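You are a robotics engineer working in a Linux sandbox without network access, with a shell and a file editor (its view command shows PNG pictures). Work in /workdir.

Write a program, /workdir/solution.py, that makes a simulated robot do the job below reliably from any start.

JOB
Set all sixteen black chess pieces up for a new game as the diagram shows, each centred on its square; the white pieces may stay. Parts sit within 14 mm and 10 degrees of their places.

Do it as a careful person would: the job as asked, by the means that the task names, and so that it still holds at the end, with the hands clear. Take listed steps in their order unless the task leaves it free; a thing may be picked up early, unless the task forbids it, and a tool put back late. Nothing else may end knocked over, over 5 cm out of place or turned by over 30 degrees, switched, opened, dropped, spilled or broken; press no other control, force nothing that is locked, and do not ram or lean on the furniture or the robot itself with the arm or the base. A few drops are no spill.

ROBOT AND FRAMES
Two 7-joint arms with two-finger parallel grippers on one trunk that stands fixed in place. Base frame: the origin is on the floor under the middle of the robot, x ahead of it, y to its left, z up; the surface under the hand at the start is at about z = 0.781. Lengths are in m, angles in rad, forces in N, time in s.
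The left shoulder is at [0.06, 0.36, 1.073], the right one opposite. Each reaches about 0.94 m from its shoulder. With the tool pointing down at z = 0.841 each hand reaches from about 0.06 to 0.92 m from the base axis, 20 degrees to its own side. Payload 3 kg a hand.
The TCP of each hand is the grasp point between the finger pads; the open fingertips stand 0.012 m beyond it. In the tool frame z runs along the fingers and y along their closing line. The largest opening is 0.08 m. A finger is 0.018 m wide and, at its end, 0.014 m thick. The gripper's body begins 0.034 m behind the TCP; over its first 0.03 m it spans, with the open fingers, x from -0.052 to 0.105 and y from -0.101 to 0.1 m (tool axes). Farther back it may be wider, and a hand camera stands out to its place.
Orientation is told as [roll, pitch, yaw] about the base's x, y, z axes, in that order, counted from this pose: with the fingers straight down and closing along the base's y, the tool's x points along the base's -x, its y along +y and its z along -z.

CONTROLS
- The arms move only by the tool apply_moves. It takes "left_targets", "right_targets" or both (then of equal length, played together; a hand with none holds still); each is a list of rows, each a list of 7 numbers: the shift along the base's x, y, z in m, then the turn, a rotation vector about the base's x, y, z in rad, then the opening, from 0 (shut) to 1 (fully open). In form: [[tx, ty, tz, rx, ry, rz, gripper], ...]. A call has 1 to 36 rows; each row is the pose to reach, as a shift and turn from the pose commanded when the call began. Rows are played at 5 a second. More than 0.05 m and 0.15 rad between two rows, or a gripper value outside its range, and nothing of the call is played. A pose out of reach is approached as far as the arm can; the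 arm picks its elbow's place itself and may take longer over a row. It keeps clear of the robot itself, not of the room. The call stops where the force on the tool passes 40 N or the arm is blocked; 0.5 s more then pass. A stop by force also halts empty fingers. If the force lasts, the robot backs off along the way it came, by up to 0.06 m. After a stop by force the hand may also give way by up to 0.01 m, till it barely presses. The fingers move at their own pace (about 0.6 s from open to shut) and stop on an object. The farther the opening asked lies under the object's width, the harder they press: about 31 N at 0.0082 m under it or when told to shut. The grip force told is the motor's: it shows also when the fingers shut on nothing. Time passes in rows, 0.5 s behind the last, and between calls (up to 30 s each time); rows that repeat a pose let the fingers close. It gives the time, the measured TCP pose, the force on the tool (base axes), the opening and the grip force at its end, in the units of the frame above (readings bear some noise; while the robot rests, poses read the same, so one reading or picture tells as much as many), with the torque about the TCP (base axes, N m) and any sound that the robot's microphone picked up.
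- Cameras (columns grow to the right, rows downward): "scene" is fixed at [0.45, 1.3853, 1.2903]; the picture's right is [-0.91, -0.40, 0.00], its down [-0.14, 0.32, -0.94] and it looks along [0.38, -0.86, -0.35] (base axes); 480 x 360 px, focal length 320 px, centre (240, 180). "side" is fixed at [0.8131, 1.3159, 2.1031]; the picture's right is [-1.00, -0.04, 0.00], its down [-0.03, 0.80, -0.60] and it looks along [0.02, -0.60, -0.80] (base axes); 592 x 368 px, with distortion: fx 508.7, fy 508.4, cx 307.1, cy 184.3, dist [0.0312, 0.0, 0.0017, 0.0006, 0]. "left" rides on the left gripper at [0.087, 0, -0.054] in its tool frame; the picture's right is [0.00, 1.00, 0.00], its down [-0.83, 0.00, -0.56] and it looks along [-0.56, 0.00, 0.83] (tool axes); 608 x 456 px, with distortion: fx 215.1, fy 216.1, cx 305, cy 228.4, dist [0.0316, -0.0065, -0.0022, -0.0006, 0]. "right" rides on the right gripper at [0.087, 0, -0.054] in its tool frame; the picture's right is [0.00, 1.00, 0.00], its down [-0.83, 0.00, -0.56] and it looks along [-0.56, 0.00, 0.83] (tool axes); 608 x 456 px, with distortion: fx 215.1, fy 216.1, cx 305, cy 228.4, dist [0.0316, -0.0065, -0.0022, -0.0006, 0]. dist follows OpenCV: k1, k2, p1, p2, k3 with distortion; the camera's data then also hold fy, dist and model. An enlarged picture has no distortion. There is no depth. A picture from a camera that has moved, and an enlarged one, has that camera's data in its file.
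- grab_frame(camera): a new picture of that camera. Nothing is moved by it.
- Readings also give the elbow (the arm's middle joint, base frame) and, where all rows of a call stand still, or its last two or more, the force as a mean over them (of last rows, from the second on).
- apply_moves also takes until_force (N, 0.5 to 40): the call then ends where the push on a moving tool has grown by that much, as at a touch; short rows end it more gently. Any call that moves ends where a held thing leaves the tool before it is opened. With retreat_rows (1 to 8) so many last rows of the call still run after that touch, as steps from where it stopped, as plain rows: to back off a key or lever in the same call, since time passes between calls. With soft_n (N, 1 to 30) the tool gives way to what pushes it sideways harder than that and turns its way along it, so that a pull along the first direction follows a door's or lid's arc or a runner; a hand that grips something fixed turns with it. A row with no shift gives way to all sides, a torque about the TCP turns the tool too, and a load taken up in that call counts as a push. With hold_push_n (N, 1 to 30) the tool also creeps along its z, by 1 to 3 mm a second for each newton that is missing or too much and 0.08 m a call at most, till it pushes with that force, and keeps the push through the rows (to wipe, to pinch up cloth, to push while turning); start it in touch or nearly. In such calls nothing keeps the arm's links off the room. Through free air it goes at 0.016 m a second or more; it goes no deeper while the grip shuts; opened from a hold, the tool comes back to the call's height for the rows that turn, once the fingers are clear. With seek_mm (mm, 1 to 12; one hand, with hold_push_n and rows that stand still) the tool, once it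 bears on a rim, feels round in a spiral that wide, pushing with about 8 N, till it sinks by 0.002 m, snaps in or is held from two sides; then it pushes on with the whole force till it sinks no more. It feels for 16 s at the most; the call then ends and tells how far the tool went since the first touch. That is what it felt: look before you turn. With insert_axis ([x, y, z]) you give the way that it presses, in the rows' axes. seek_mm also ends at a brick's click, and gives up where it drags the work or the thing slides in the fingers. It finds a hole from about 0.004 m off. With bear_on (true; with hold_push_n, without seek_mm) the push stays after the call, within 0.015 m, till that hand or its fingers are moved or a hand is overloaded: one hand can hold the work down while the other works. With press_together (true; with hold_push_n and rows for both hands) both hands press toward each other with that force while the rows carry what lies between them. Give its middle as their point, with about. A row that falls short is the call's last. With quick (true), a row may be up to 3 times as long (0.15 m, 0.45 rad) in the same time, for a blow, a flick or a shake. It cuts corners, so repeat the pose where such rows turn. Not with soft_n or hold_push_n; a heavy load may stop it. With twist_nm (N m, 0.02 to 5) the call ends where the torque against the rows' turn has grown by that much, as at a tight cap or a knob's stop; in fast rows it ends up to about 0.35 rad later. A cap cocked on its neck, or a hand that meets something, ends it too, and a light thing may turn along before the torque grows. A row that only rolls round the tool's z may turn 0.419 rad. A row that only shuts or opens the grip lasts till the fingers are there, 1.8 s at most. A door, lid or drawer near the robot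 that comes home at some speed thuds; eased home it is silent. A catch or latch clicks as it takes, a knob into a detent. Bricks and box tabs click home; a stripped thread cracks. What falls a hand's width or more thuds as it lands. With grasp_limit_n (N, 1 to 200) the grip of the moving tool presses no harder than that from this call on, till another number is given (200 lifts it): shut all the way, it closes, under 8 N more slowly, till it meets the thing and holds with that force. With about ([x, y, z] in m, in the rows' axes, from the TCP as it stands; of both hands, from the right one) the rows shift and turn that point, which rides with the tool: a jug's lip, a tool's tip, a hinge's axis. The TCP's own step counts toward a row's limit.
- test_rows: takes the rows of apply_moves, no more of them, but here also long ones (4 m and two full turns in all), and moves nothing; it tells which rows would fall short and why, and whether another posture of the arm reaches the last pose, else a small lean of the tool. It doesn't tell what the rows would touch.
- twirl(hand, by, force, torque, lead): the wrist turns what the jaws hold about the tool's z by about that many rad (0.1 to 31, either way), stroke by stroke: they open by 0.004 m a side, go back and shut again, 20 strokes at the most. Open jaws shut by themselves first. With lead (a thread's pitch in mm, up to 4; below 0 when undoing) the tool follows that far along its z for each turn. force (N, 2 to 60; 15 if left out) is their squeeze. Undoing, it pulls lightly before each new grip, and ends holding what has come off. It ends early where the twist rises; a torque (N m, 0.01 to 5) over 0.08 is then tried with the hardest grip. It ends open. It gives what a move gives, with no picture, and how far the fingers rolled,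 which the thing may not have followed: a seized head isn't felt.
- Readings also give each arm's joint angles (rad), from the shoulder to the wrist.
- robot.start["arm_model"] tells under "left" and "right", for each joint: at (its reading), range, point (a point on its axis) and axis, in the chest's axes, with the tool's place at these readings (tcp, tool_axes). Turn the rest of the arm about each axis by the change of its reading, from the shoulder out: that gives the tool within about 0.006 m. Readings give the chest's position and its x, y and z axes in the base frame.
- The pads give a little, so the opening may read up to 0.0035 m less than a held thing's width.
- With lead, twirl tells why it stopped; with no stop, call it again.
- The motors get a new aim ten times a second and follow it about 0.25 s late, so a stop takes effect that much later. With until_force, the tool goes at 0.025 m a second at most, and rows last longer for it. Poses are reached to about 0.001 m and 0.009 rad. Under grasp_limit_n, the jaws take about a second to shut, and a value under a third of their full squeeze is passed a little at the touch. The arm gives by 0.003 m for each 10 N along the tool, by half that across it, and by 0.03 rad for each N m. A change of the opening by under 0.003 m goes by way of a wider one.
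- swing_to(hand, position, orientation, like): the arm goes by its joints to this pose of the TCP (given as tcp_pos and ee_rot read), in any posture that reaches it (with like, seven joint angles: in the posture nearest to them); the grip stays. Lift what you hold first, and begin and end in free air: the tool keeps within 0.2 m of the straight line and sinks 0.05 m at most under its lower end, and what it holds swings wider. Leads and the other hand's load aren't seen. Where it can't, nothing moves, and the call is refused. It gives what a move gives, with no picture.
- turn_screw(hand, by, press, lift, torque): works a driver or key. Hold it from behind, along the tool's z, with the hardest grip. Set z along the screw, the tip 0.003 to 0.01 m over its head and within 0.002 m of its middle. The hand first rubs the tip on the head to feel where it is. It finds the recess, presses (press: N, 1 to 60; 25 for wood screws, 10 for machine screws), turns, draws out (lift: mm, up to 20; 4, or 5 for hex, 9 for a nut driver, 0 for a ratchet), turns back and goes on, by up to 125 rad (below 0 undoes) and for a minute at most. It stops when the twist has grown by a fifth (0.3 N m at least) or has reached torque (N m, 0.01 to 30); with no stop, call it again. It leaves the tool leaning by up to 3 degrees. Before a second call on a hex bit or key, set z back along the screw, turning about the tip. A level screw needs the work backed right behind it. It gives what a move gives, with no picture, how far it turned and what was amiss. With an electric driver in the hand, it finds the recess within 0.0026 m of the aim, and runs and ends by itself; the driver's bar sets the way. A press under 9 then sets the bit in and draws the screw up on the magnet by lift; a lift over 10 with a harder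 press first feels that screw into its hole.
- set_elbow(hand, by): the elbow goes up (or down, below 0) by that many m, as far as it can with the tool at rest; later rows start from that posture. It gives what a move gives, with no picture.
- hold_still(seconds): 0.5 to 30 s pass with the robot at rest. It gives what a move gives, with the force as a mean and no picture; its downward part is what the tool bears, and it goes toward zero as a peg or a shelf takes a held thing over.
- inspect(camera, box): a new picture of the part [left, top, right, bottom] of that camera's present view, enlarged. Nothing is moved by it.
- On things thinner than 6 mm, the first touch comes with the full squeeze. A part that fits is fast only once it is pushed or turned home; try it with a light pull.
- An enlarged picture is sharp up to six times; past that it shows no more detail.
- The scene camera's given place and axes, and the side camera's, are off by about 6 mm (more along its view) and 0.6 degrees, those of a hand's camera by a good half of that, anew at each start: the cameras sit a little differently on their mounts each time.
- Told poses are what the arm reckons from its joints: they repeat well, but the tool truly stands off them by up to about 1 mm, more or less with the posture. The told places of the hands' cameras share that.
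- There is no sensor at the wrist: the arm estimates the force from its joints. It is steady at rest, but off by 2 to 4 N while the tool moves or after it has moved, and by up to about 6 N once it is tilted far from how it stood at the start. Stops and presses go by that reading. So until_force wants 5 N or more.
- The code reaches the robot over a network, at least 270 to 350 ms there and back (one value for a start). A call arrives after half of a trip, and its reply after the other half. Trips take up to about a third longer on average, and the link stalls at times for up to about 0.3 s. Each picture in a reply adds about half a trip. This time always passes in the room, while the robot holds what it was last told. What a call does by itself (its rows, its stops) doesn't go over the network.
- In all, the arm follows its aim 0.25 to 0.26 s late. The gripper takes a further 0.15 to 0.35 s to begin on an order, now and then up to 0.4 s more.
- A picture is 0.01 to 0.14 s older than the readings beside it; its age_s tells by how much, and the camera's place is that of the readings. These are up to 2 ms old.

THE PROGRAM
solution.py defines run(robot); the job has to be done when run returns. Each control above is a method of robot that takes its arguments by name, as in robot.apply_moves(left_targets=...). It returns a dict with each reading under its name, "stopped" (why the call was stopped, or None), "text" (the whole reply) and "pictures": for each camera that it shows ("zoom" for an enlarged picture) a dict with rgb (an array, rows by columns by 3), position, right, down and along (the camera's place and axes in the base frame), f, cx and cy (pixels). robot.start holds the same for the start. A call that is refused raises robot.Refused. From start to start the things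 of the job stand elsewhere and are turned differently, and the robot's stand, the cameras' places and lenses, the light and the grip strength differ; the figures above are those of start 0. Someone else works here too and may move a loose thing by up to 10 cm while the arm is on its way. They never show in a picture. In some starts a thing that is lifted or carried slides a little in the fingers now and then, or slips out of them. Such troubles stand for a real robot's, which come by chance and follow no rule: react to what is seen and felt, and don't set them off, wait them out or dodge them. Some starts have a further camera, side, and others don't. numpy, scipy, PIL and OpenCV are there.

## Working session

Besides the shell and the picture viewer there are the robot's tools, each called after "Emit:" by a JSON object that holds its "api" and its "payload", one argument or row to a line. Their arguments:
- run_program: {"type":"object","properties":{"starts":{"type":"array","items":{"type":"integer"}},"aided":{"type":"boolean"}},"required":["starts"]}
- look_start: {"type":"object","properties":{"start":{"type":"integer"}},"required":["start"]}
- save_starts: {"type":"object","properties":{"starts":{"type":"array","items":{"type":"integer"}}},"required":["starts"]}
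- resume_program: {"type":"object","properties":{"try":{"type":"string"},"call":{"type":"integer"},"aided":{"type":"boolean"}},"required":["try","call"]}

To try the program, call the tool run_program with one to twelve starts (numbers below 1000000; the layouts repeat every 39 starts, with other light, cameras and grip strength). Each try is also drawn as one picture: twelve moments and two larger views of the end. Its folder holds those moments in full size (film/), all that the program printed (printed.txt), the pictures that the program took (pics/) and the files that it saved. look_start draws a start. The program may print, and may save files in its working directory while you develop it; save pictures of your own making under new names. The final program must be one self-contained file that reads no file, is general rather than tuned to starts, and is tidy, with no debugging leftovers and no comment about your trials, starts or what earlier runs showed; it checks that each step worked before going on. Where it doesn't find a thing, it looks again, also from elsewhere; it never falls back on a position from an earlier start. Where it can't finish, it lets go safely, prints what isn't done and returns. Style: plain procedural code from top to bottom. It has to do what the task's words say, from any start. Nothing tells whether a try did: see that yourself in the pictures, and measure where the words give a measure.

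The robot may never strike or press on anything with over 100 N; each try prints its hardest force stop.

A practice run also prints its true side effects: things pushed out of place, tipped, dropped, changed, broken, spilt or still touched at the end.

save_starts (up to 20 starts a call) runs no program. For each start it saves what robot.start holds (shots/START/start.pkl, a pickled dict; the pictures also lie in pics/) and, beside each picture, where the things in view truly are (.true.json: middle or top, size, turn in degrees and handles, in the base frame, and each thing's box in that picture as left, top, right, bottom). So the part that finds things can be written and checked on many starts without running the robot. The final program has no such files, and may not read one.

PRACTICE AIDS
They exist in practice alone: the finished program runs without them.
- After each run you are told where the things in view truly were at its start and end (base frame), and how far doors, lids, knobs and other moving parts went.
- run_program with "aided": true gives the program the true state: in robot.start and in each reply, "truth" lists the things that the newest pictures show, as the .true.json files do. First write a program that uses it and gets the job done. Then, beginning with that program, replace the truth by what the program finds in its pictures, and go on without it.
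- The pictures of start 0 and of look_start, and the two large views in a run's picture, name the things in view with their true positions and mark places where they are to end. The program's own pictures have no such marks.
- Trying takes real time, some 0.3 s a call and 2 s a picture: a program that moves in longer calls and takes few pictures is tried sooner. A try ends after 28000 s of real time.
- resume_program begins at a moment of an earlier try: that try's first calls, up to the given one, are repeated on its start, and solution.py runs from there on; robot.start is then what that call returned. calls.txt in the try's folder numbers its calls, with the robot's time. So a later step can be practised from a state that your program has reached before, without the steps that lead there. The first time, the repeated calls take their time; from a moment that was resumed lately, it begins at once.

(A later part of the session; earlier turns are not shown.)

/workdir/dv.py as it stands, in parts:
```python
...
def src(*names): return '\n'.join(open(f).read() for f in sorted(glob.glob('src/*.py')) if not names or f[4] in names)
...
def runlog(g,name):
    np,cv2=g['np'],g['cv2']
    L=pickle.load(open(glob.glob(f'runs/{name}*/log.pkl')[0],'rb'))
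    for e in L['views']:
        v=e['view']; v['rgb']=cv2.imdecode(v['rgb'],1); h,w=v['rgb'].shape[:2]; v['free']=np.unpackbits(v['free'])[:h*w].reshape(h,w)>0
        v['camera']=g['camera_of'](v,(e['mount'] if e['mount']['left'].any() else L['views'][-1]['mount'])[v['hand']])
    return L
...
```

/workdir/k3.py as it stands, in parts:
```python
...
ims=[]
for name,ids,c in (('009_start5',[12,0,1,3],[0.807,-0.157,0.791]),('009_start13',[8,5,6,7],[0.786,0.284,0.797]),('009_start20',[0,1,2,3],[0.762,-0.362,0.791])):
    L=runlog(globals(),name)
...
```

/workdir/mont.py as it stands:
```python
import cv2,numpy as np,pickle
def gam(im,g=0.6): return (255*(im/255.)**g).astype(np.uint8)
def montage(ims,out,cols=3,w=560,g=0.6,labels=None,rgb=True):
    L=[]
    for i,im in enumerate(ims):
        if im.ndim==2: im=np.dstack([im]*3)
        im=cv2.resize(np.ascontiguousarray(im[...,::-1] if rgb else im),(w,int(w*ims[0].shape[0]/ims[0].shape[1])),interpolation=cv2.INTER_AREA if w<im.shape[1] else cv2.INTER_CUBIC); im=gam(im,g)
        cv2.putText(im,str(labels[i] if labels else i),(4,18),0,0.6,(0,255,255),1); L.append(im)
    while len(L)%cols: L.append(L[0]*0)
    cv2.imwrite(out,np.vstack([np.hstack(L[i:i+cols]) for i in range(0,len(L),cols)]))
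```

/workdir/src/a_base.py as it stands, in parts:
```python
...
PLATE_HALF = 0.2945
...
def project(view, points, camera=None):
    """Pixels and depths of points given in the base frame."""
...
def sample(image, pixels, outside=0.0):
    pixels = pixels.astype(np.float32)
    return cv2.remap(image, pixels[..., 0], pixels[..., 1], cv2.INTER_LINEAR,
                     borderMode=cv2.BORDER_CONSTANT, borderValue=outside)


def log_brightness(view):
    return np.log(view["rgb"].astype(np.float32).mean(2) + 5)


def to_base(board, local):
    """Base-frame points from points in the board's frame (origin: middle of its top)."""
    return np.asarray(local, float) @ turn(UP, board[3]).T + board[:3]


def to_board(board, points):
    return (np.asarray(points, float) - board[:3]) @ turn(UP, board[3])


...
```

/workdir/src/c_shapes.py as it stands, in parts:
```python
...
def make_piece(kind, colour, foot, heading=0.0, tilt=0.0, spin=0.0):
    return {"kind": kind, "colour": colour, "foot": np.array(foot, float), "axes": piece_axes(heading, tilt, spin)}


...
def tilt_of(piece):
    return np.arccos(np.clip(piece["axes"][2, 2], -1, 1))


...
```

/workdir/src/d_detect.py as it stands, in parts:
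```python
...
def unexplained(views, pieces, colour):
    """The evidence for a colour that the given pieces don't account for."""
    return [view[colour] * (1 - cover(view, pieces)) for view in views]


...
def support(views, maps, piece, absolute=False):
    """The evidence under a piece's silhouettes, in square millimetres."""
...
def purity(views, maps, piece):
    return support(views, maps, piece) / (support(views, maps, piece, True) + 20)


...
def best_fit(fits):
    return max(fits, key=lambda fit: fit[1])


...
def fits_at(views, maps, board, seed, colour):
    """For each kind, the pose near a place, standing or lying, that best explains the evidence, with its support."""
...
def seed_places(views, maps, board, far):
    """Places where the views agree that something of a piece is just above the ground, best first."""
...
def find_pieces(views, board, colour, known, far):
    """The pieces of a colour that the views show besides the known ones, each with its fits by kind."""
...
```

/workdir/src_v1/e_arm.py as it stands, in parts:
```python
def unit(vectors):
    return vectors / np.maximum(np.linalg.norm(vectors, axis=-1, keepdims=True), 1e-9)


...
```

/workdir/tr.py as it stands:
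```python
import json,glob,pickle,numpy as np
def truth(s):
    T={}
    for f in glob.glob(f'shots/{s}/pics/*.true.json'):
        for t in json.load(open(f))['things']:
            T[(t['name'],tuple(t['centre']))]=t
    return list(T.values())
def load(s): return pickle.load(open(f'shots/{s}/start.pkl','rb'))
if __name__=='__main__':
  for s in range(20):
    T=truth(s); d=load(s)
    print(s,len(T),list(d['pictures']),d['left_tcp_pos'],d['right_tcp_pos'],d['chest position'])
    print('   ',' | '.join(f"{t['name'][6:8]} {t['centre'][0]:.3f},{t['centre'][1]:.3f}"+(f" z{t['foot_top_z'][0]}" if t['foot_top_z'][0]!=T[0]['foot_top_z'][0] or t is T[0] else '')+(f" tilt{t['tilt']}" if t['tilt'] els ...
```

View /workdir/v/a.png

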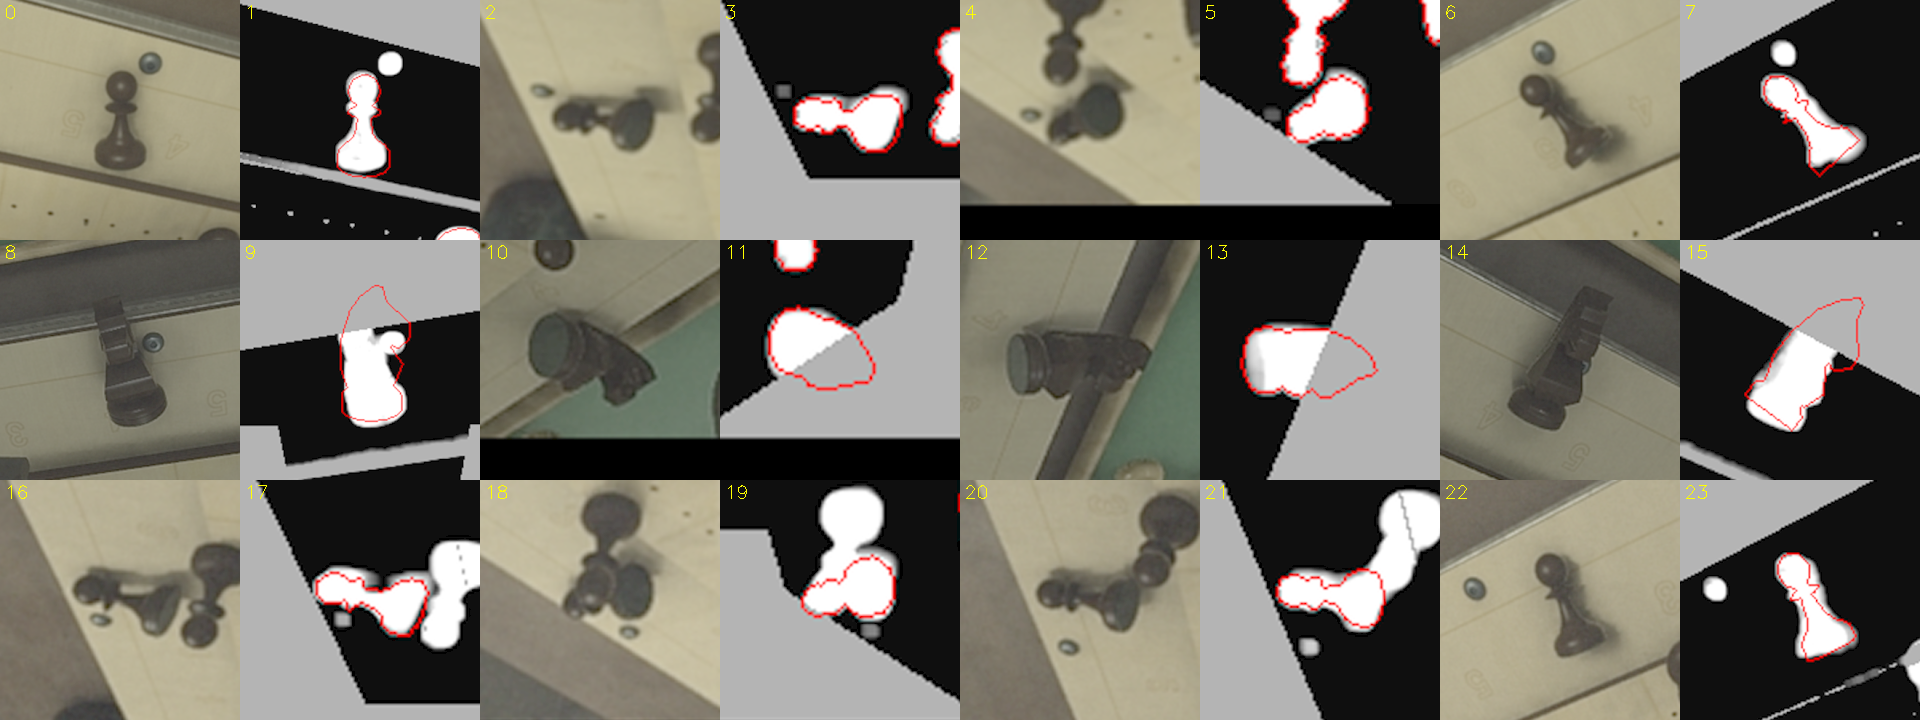

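```bash
cd /workdir && cat >> dv.py <<'E'
def logsurvey(g,name,k=0):
    np=g['np']; L=runlog(g,name); a,z=L['surveys'][k]; E=L['views'][a:z]; V=[e['view'] for e in E]
    job={'board':E[0]['board'].copy(),'mount':E[0]['mount']}; g['calibrate'](job,V); b=job['board']
    for v in V: g['add_evidence'](v,b)
    T=E[-1]['truth']; T=T['things'] if isinstance(T,dict) else T
    return job,V,T
E
cat > k4.py <<'E'
from dv import *
exec(src('a','b','c','d','e','f'))
np.set_printoptions(suppress=True,linewidth=200,precision=3)
job,V,T=logsurvey(globals(),'009_start20'); b=job['board']
F=find_pieces(V,b,'black',[],PLATE_HALF); P=[p for p,_ in F]
maps=unexplained(V,P,'black'); c=np.array([0.719,-0.312,0.791])
for seed in seed_places(V,maps,b,PLATE_HALF):
    if np.linalg.norm(seed-c)<0.04:
        pr=make_piece('pawn','black',seed); fits=fits_at(V,maps,b,seed,'black'); p,g=best_fit(fits.values())
        print(to_board(b,seed)*1000,support(V,maps,pr,True),purity(V,maps,pr),p['kind'],g,purity(V,maps,p),to_board(b,p['foot'])*1000,tilt_of(p))
pr=make_piece('pawn','black',c); print(support(V,maps,pr),purity(V,maps,pr))
print([(p['kind'],(to_board(b,p['foot'])*1000).round().tolist(),round(tilt_of(p),1)) for p in P if np.linalg.norm(p['foot']-c)<0.1])
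# ortho of the plate for the screws
xs=np.arange(0.3,-0.5,-0.0006); ys=np.arange(0.32,-0.32,-0.0006)
g=np.stack([*np.meshgrid(xs,ys,indexing='ij'),np.full((len(xs),len(ys)),-0.009)],-1); G=to_base(b,g)
out=np.zeros((*g.shape[:2],3)); best=np.full(g.shape[:2],-1.)
for v in V:
    px,d=project(v,G); ok=sample(v['free'].astype(np.float32),px)>0.9
    r=G-v['camera'][0]; sc=np.where(ok,-r[...,2]/np.linalg.norm(r,axis=2),-2); m=sc>best
    out[m]=sample(v['rgb'],px)[m]; best[m]=sc[m]
out=np.ascontiguousarray(out.astype(np.uint8))
for t in np.arange(-0.5,0.31,0.05):
    cv2.putText(out,f'{t:.2f}',(0,int((0.3-t)/0.0006)),0,0.5,(255,0,0),1); cv2.line(out,(0,int((0.3-t)/0.0006)),(30,int((0.3-t)/0.0006)),(255,0,0),1)
cv2.imwrite('v/a.png',gam(out[...,::-1]))
# triangulate dark blobs on the rim
for guess in [(0.013,0.278),(0.013,-0.278),(-0.143,0.278),(-0.143,-0.278),(-0.283,0.144),(-0.283,-0.144),(-0.278,0.278),(-0.278,-0.278),(0.145,0.278),(0.145,-0.278)]:
    A=[];B=[];S=[]
    for v in V:
        u,d=project(v,to_base(b,[*guess,-0.009])); r=int(0.012*v['fx']/d); x,y=int(u[0]),int(u[1])
        if not(r<x<v['free'].shape[1]-r and r<y<v['free'].shape[0]-r) or not v['free'][y-r:y+r,x-r:x+r].all(): continue
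        p=log_brightness(v)[y-r:y+r+1,x-r:x+r+1]; m=(p<np.median(p)-0.35).astype(np.uint8); n,lab,st,cen=cv2.connectedComponentsWithStats(m)
        if n<2: continue
        k=1+np.argmin(np.linalg.norm(cen[1:]-r,axis=1)); q=cen[k]+(x-r,y-r)
        if st[k,2]>1.3*r or st[k,4]<8: continue
        ray=unit(np.array([(q[0]-v['cx'])/v['fx'],(q[1]-v['cy'])/v['fy'],1])@v['camera'][1]); M=np.eye(3)-np.outer(ray,ray); A.append(M);B.append(M@v['camera'][0]); S.append(round(max(st[k,2:4])*d/v['fx']*1000,1))
    if len(A)>1: print(guess,(to_board(b,np.linalg.lstsq(np.vstack(A),np.concatenate(B),rcond=None)[0])*1000).round(1),S)
E
python k4.py
```

```text
[ -80.5 -216.5  -10. ] 1876.0053812099636 -0.2522009500650449 pawn 71.93422904345827 0.04516459027382664 [ -76.003 -214.99   -10.   ] 0.0
752.4235097338529 0.6524675894960249
[('knight', [-89.0, -128.0, 0.0], np.float64(0.0)), ('pawn', [-15.0, -158.0, 0.0], np.float64(0.0)), ('queen', [-42.0, -246.0, 6.0], np.float64(1.5))]
(0.013, 0.278) [  2.2 281.7 -10.1] [np.float64(6.6), np.float64(11.2), np.float64(8.1), np.float64(9.8)]
(0.013, -0.278) [   2.3 -282.1  -10.7] [np.float64(11.0), np.float64(7.6), np.float64(10.6), np.float64(8.8), np.float64(6.7)]
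(-0.143, 0.278) [-140.9  282.2   -9.5] [np.float64(7.6), np.float64(7.2), np.float64(7.7), np.float64(7.0), np.float64(8.3)]
(-0.143, -0.278) [-141.2 -282.1   -9.8] [np.float64(7.0), np.float64(7.5), np.float64(6.8), np.float64(8.2), np.float64(6.4)]
(-0.283, 0.144) [-282.3  140.7   -9.3] [np.float64(7.8), np.float64(7.1), np.float64(6.7), np.float64(7.1), np.float64(7.1)]
(-0.283, -0.144) [-282.4 -141.    -9.8] [np.float64(7.2), np.float64(6.8), np.float64(7.9), np.float64(7.9), np.float64(7.1)]
(-0.278, 0.278) [-282.1  281.6   -8.7] [np.float64(12.5), np.float64(11.6), np.float64(14.2)]
(-0.278, -0.278) [-282.5 -281.9   -9.3] [np.float64(13.3), np.float64(12.2)]
(0.145, 0.278) [141.  282.4  -9.4] [np.float64(6.6), np.float64(8.1)]
(0.145, -0.278) [ 140.8 -282.1   -9.4] [np.float64(7.9), np.float64(6.5)]
```

View /workdir/v/a.png

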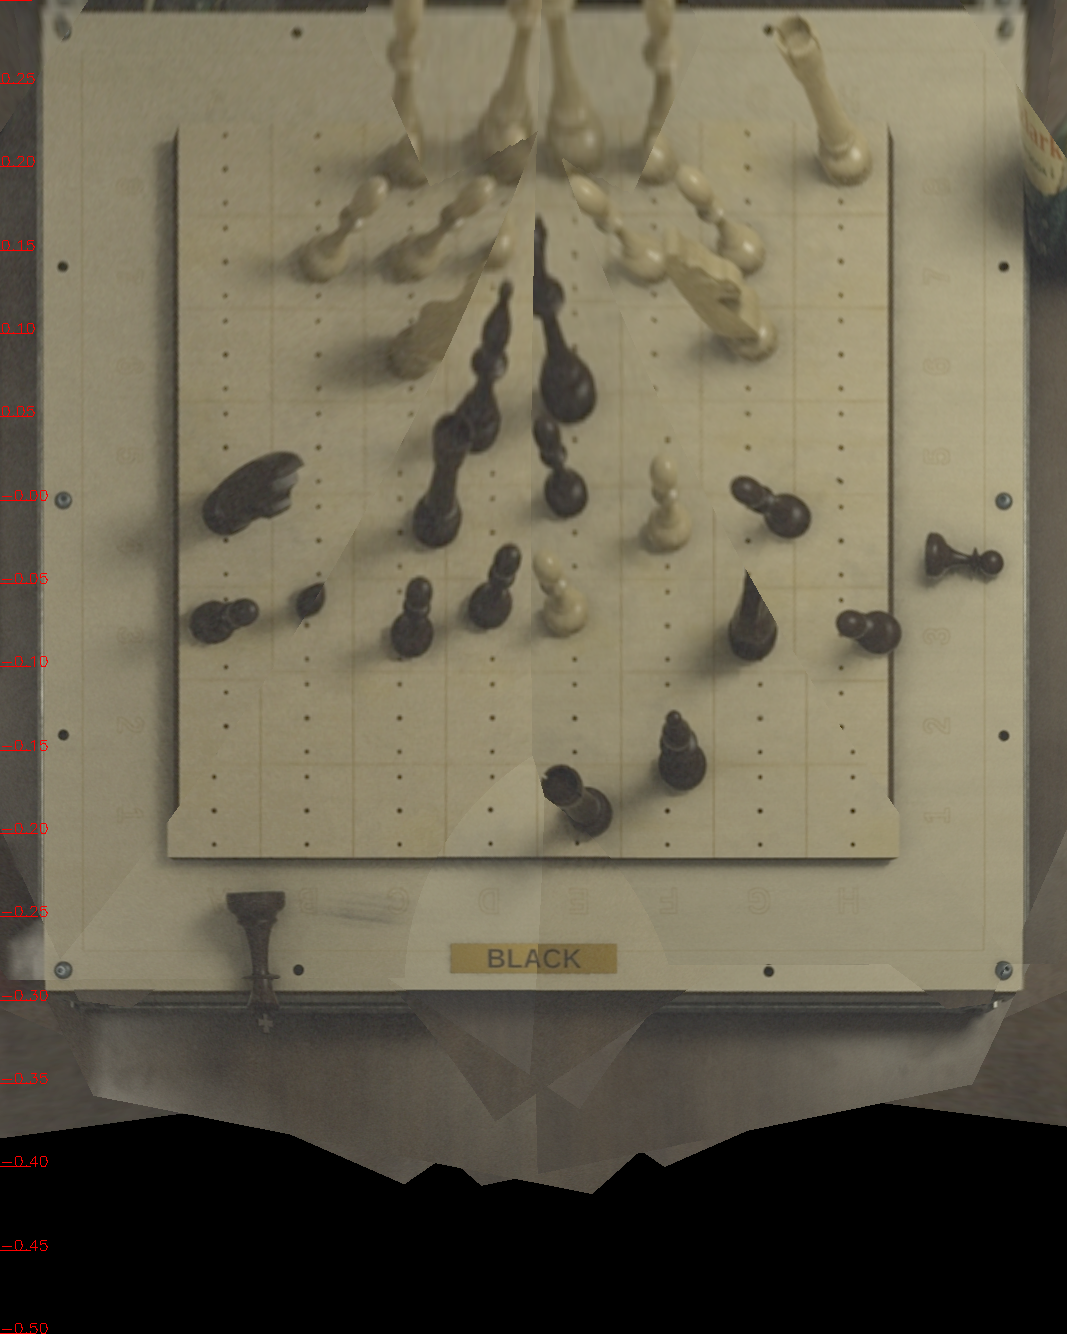

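```bash
cd /workdir && ls && wc -l src/* && cat build.sh && cat src/a_base.py src/b_calib.py
```

```text
build.sh
cal0.py
cal9.npy
devtail.py
dv.py
exlib.py
fl.sh
k1.py
k2.py
k3.py
k4.py
knight.npy
mont.py
mv.py
o1.py
ortho.py
p1.py
p2.py
p3.py
pics
prof.py
runs
shots
solution.py
src
src_v1
start0
t1.py
t10.py
t11.py
t12.py
t13.py
t14.py
t15.py
t16.py
t2.py
t3.py
t4.py
t5.py
t6.py
t7.py
t8.py
t9.py
tr.py
v
view.py
  164 src/a_base.py
   68 src/b_calib.py
  119 src/c_shapes.py
  236 src/d_detect.py
   60 src/e_arm.py
  372 src/f_plan.py
  195 src/g_act.py
 1214 total
#!/bin/bash
cd /workdir; cat src/*.py > solution.py; [ "$1" = final ] || cat devtail.py >> solution.py; python -c "import solution"
import functools
import itertools

import cv2
import numpy as np
from scipy.optimize import least_squares, linear_sum_assignment
from scipy.spatial import cKDTree
from scipy.spatial.transform import Rotation

PITCH = 0.054
HOLE_STEP = 0.01965
BOARD_HALF = 4 * PITCH
BOARD_STEP = 0.010
PLATE_HALF = 0.2945
PLATE_Z = 0.781
TABLE_DROP = 0.041

HANDS = ("right", "left")
SIDE = {"right": -1.0, "left": 1.0}
TOOL_DOWN = np.diag([-1.0, 1.0, -1.0])
MAX_GAP = 0.08
SHOULDER = np.array([0.06, 0.36, 1.073])
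UPPER_ARM, FOREARM, FOREARM_BEND = 0.3266, 0.3928, 0.212
WRIST_OFFSET, FLANGE_LENGTH = 0.088, 0.207
UP = np.array([0.0, 0.0, 1.0])

CELL, MAP_CORNER, MAP_SIZE = 0.002, (0.15, -0.6), (520, 600)
MARGINS = (0.004, 0.007, 0.010)
CARRY_LIFT = 0.010
MAX_MISS, MAX_TILT = 0.007, np.radians(10)
YAWS = np.radians(np.arange(-255, 256, 15))
LEANS = (0, 10, -10, 20, -20, 28, -28, 35, -35)
LYING_LEANS = (0, 12, -12, 25, -25, 35, 42, 48)
TRANSIT_HEIGHT = 0.15
WIDE_BOX = [90, 0, 518, 321]
# Poses of the left hand (x, y, z, yaw, lean), the survey's from the board's middle; the right hand mirrors them.
PARKED = (0.60, 0.63, 0.99, 0.0, 0.0)
SURVEY = ((-0.31, 0.10, 0.19, -0.2, 0.3), (-0.21, 0.0, 0.21, 0.6, 0.1),
          (-0.18, 0.11, 0.26, 0.0, 0.17), (-0.08, 0.24, 0.23, -1.15, 0.1))


def turn(axis, angle):
    return Rotation.from_rotvec(np.asarray(axis, float) * angle).as_matrix()


def wrapped(angle):
    return (angle + np.pi) % (2 * np.pi) - np.pi


def tool_axes(yaw, lean):
    """Tool axes for a heading; a positive lean swings the fingers out along that heading."""
    yaw, lean = np.broadcast_arrays(yaw, lean)
    cy, sy, cl, sl = np.cos(yaw), np.sin(yaw), np.cos(lean), np.sin(lean)
    return np.stack([-cl * cy, -sy, sl * cy, -cl * sy, cy, sl * sy, -sl, 0 * sl, -cl], -1).reshape(*yaw.shape, 3, 3)


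def hand_boxes(gap):
    """The hand as boxes in the tool frame, each given by its low and its high corner."""
    g = 500 * gap
    boxes = [[-20, -102, -64, 20, 102, -34], [-32, -106, -125, 32, 104, -64],
             [-53, -18, -85, -26, 18, -46], [73, -14, -84, 111, 14, -49],
             [28, -6, -100, 75, 6, -70], [-46, -46, -260, 46, 46, -105],
             [-9, g, -6, 9, g + 15, 12], [-10, g + 5, -15, 10, g + 21, -6], [-11, g + 9, -34, 11, g + 27, -15],
             [-9, -g - 15, -6, 9, -g, 12], [-10, -g - 21, -15, 10, -g - 5, -6], [-11, -g - 27, -34, 11, -g - 9, -15]]
    return np.array(boxes, float).reshape(-1, 2, 3) / 1000


def box_corners(box):
    return np.array(list(itertools.product(*box.T)))


def tool_pose(job, hand):
    reading = job["reading"]
    axes = Rotation.from_euler("xyz", reading[hand + "_ee_rot"]).as_matrix() @ TOOL_DOWN
    return np.array(reading[hand + "_tcp_pos"], float), axes


def finger_gap(job, hand):
    return job["reading"][hand + "_finger_gap"]


def camera_of(view, mount):
    """Place and axes (rows: right, down, along) of a view's camera, corrected for its mount."""
    return view["position"] + mount[:3] @ view["axes"], turn(mount[3:], -1.0) @ view["axes"]


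def project(view, points, camera=None):
    """Pixels and depths of points given in the base frame."""
    place, axes = camera or view["camera"]
    local = (points - place) @ axes.T
    depth = np.maximum(local[..., 2], 1e-3)
    x, y = local[..., 0] / depth, local[..., 1] / depth
    if view["dist"] is not None:
        k1, k2, p1, p2, k3 = view["dist"]
        r2 = np.minimum(x * x + y * y, 4.0)
        scale = 1 + r2 * (k1 + r2 * (k2 + r2 * k3))
        x, y = (x * scale + 2 * p1 * x * y + p2 * (r2 + 2 * x * x),
                y * scale + 2 * p2 * x * y + p1 * (r2 + 2 * y * y))
    return np.stack([view["fx"] * x + view["cx"], view["fy"] * y + view["cy"]], -1), depth


def make_view(job, hand, picture):
    """A hand camera's picture with its geometry and the mask of what the hand leaves free."""
    view = {"hand": hand, "rgb": np.asarray(picture["rgb"]), "position": np.array(picture["position"], float),
            "axes": np.array([picture["right"], picture["down"], picture["along"]], float),
            "fx": picture["f"], "fy": picture.get("fy", picture["f"]),
            "cx": picture["cx"], "cy": picture["cy"], "dist": picture.get("dist")}
    view["camera"] = camera_of(view, job["mount"][hand])
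    view["tool"] = place, axes = tool_pose(job, hand)
    hidden = np.zeros(view["rgb"].shape[:2], np.uint8)
    boxes = hand_boxes(finger_gap(job, hand))
    for box in boxes[[0, 6, 7, 8, 9, 10, 11]]:
        grown = box + np.array([[-0.004], [0.004]])
        pixels, _ = project(view, place + box_corners(grown) @ axes.T)
        cv2.fillConvexPoly(hidden, cv2.convexHull(np.clip(pixels, -9000, 9000).astype(np.int32)), 1)
    view["free"] = hidden == 0
    return view


def sample(image, pixels, outside=0.0):
    pixels = pixels.astype(np.float32)
    return cv2.remap(image, pixels[..., 0], pixels[..., 1], cv2.INTER_LINEAR,
                     borderMode=cv2.BORDER_CONSTANT, borderValue=outside)


def log_brightness(view):
    return np.log(view["rgb"].astype(np.float32).mean(2) + 5)


def to_base(board, local):
    """Base-frame points from points in the board's frame (origin: middle of its top)."""
    return np.asarray(local, float) @ turn(UP, board[3]).T + board[:3]


def to_board(board, points):
    return (np.asarray(points, float) - board[:3]) @ turn(UP, board[3])


def find_plate(views):
    """Coarse pose of the pale square plate under the board, and the contrast along its edges."""
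    cell, reach = 0.003, 130
    xs, ys = np.arange(0.2, 1.45, cell), np.arange(-0.75, 0.75, cell)
    ground = np.stack([*np.meshgrid(xs, ys, indexing="ij"), np.full((len(xs), len(ys)), PLATE_Z)], -1)
    images = [np.where(view["free"], log_brightness(view), np.nan).astype(np.float32) for view in views]
    slopes = []
    for normal in 0.004 * np.eye(3)[:2]:
        steps = np.array([sample(image, project(view, ground + normal)[0], np.nan)
                          - sample(image, project(view, ground - normal)[0], np.nan)
                          for view, image in zip(views, images)])
        seen = np.maximum(np.isfinite(steps).sum(0), 1)
        slopes.append((np.nansum(np.clip(steps, -0.5, 0.5), 0) / seen).astype(np.float32))
    best = (0.0, None)
    for yaw in np.radians(np.arange(-15, 15.1, 1.0)):
        axes, score = turn(UP, yaw).T, 0.0
        for k in (0, 1):
            kernel = np.zeros((2 * reach + 1, 2 * reach + 1), np.float32)
            for sign in (1, -1):
                edge = PLATE_HALF * (sign * axes[k] + np.linspace(-1, 1, 200)[:, None] * axes[1 - k])
                np.add.at(kernel, tuple(np.round(edge[:, :2] / cell).astype(int).T + reach), -sign / 800)
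            score = score + cv2.filter2D(slopes[k], -1, kernel, borderType=cv2.BORDER_CONSTANT)
        i, j = np.unravel_index(np.argmax(score), score.shape)
        if score[i, j] > best[0]:
            best = (float(score[i, j]), np.array([xs[i], ys[j], PLATE_Z + BOARD_STEP, yaw]))
    return best


def hole_points():
    rank, file, offset = np.meshgrid(np.arange(8), np.arange(8), (-HOLE_STEP, 0, HOLE_STEP))
    return np.c_[((rank - 3.5) * PITCH + offset).ravel(), ((file - 3.5) * PITCH).ravel(), np.zeros(rank.size)]


def dot_response(view):
    level = log_brightness(view)
    response = cv2.GaussianBlur(level, (0, 0), 3.5) - cv2.GaussianBlur(level, (0, 0), 1.2)
    around = cv2.morphologyEx(cv2.GaussianBlur(level, (0, 0), 1.2), cv2.MORPH_CLOSE, np.ones((9, 9)))
    alone = cv2.dilate(around, np.ones((5, 5))) - cv2.erode(around, np.ones((5, 5))) < 0.25
    return np.where(view["free"] & alone, response, 0).astype(np.float32)


def find_dots(response):
    """Sub-pixel places of the small dark dots in a picture."""
    peaks = (response == cv2.dilate(response, np.ones((5, 5)))) & (response > 0.035)
    peaks[:2] = peaks[-2:] = peaks[:, :2] = peaks[:, -2:] = False
    v, u = np.nonzero(peaks)
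    middle = response[v, u]
    shifts = [0.5 * (a - b) / (a + b - 2 * middle - 1e-9)
              for a, b in ((response[v, u - 1], response[v, u + 1]), (response[v - 1, u], response[v + 1, u]))]
    return np.c_[u + shifts[0], v + shifts[1]]


def match_holes(view, board):
    """Pairs of a hole of the board and its dot in the picture, found by sliding the hole pattern."""
    holes = hole_points()
    response = dot_response(view)
    dots = find_dots(response)
    if len(dots) < 12:
        return holes[:0], dots[:0]
    steps = np.arange(-0.013, 0.0131, 0.001)
    trials = np.array(list(itertools.product(steps, steps, [0.0])))
    soft = cv2.dilate(np.minimum(response, 0.1), np.ones((3, 3)))
    best = (-np.inf, None)
    for lift in (-0.008, -0.004, 0.0, 0.004, 0.008):
        points = to_base(board, holes)[None] + trials[:, None] + lift * UP
        scores = sample(soft, project(view, points)[0]).sum(1)
        if scores.max() > best[0]:
            best = (scores.max(), points[np.argmax(scores)])
    distance, index = cKDTree(dots).query(project(view, best[1])[0])
    near = distance < 2.5
    return holes[near], dots[index[near]]


def calibrate(job, views):
    """Fit the board's pose and both cameras' mount errors to the holes seen in the views."""

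    def unpack(x):
        return np.array([x[0], x[1], PLATE_Z + BOARD_STEP, x[2]]), dict(zip(HANDS, x[3:].reshape(2, 6)))

    def misfit(x, pairs):
        board, mounts = unpack(x)
        parts = [(project(view, to_base(board, holes), camera_of(view, mounts[view["hand"]]))[0] - dots).ravel()
                 for view, (holes, dots) in zip(views, pairs)]
        return np.concatenate(parts + [x[3:] / np.tile([0.003] * 3 + [0.006] * 3, 2)])

    x = np.r_[job["board"][[0, 1, 3]], job["mount"]["right"], job["mount"]["left"]]
    for _ in range(2):
        pairs = [match_holes(view, job["board"]) for view in views]
        x = least_squares(misfit, x, args=(pairs,), loss="soft_l1", f_scale=0.7, x_scale="jac").x
        job["board"], job["mount"] = unpack(x)
        for view in views:
            view["camera"] = camera_of(view, job["mount"][view["hand"]])
    errors = np.abs(misfit(x, pairs)[:-12])
    return len(errors) // 2, float(np.median(errors)) if len(errors) else np.inf
```

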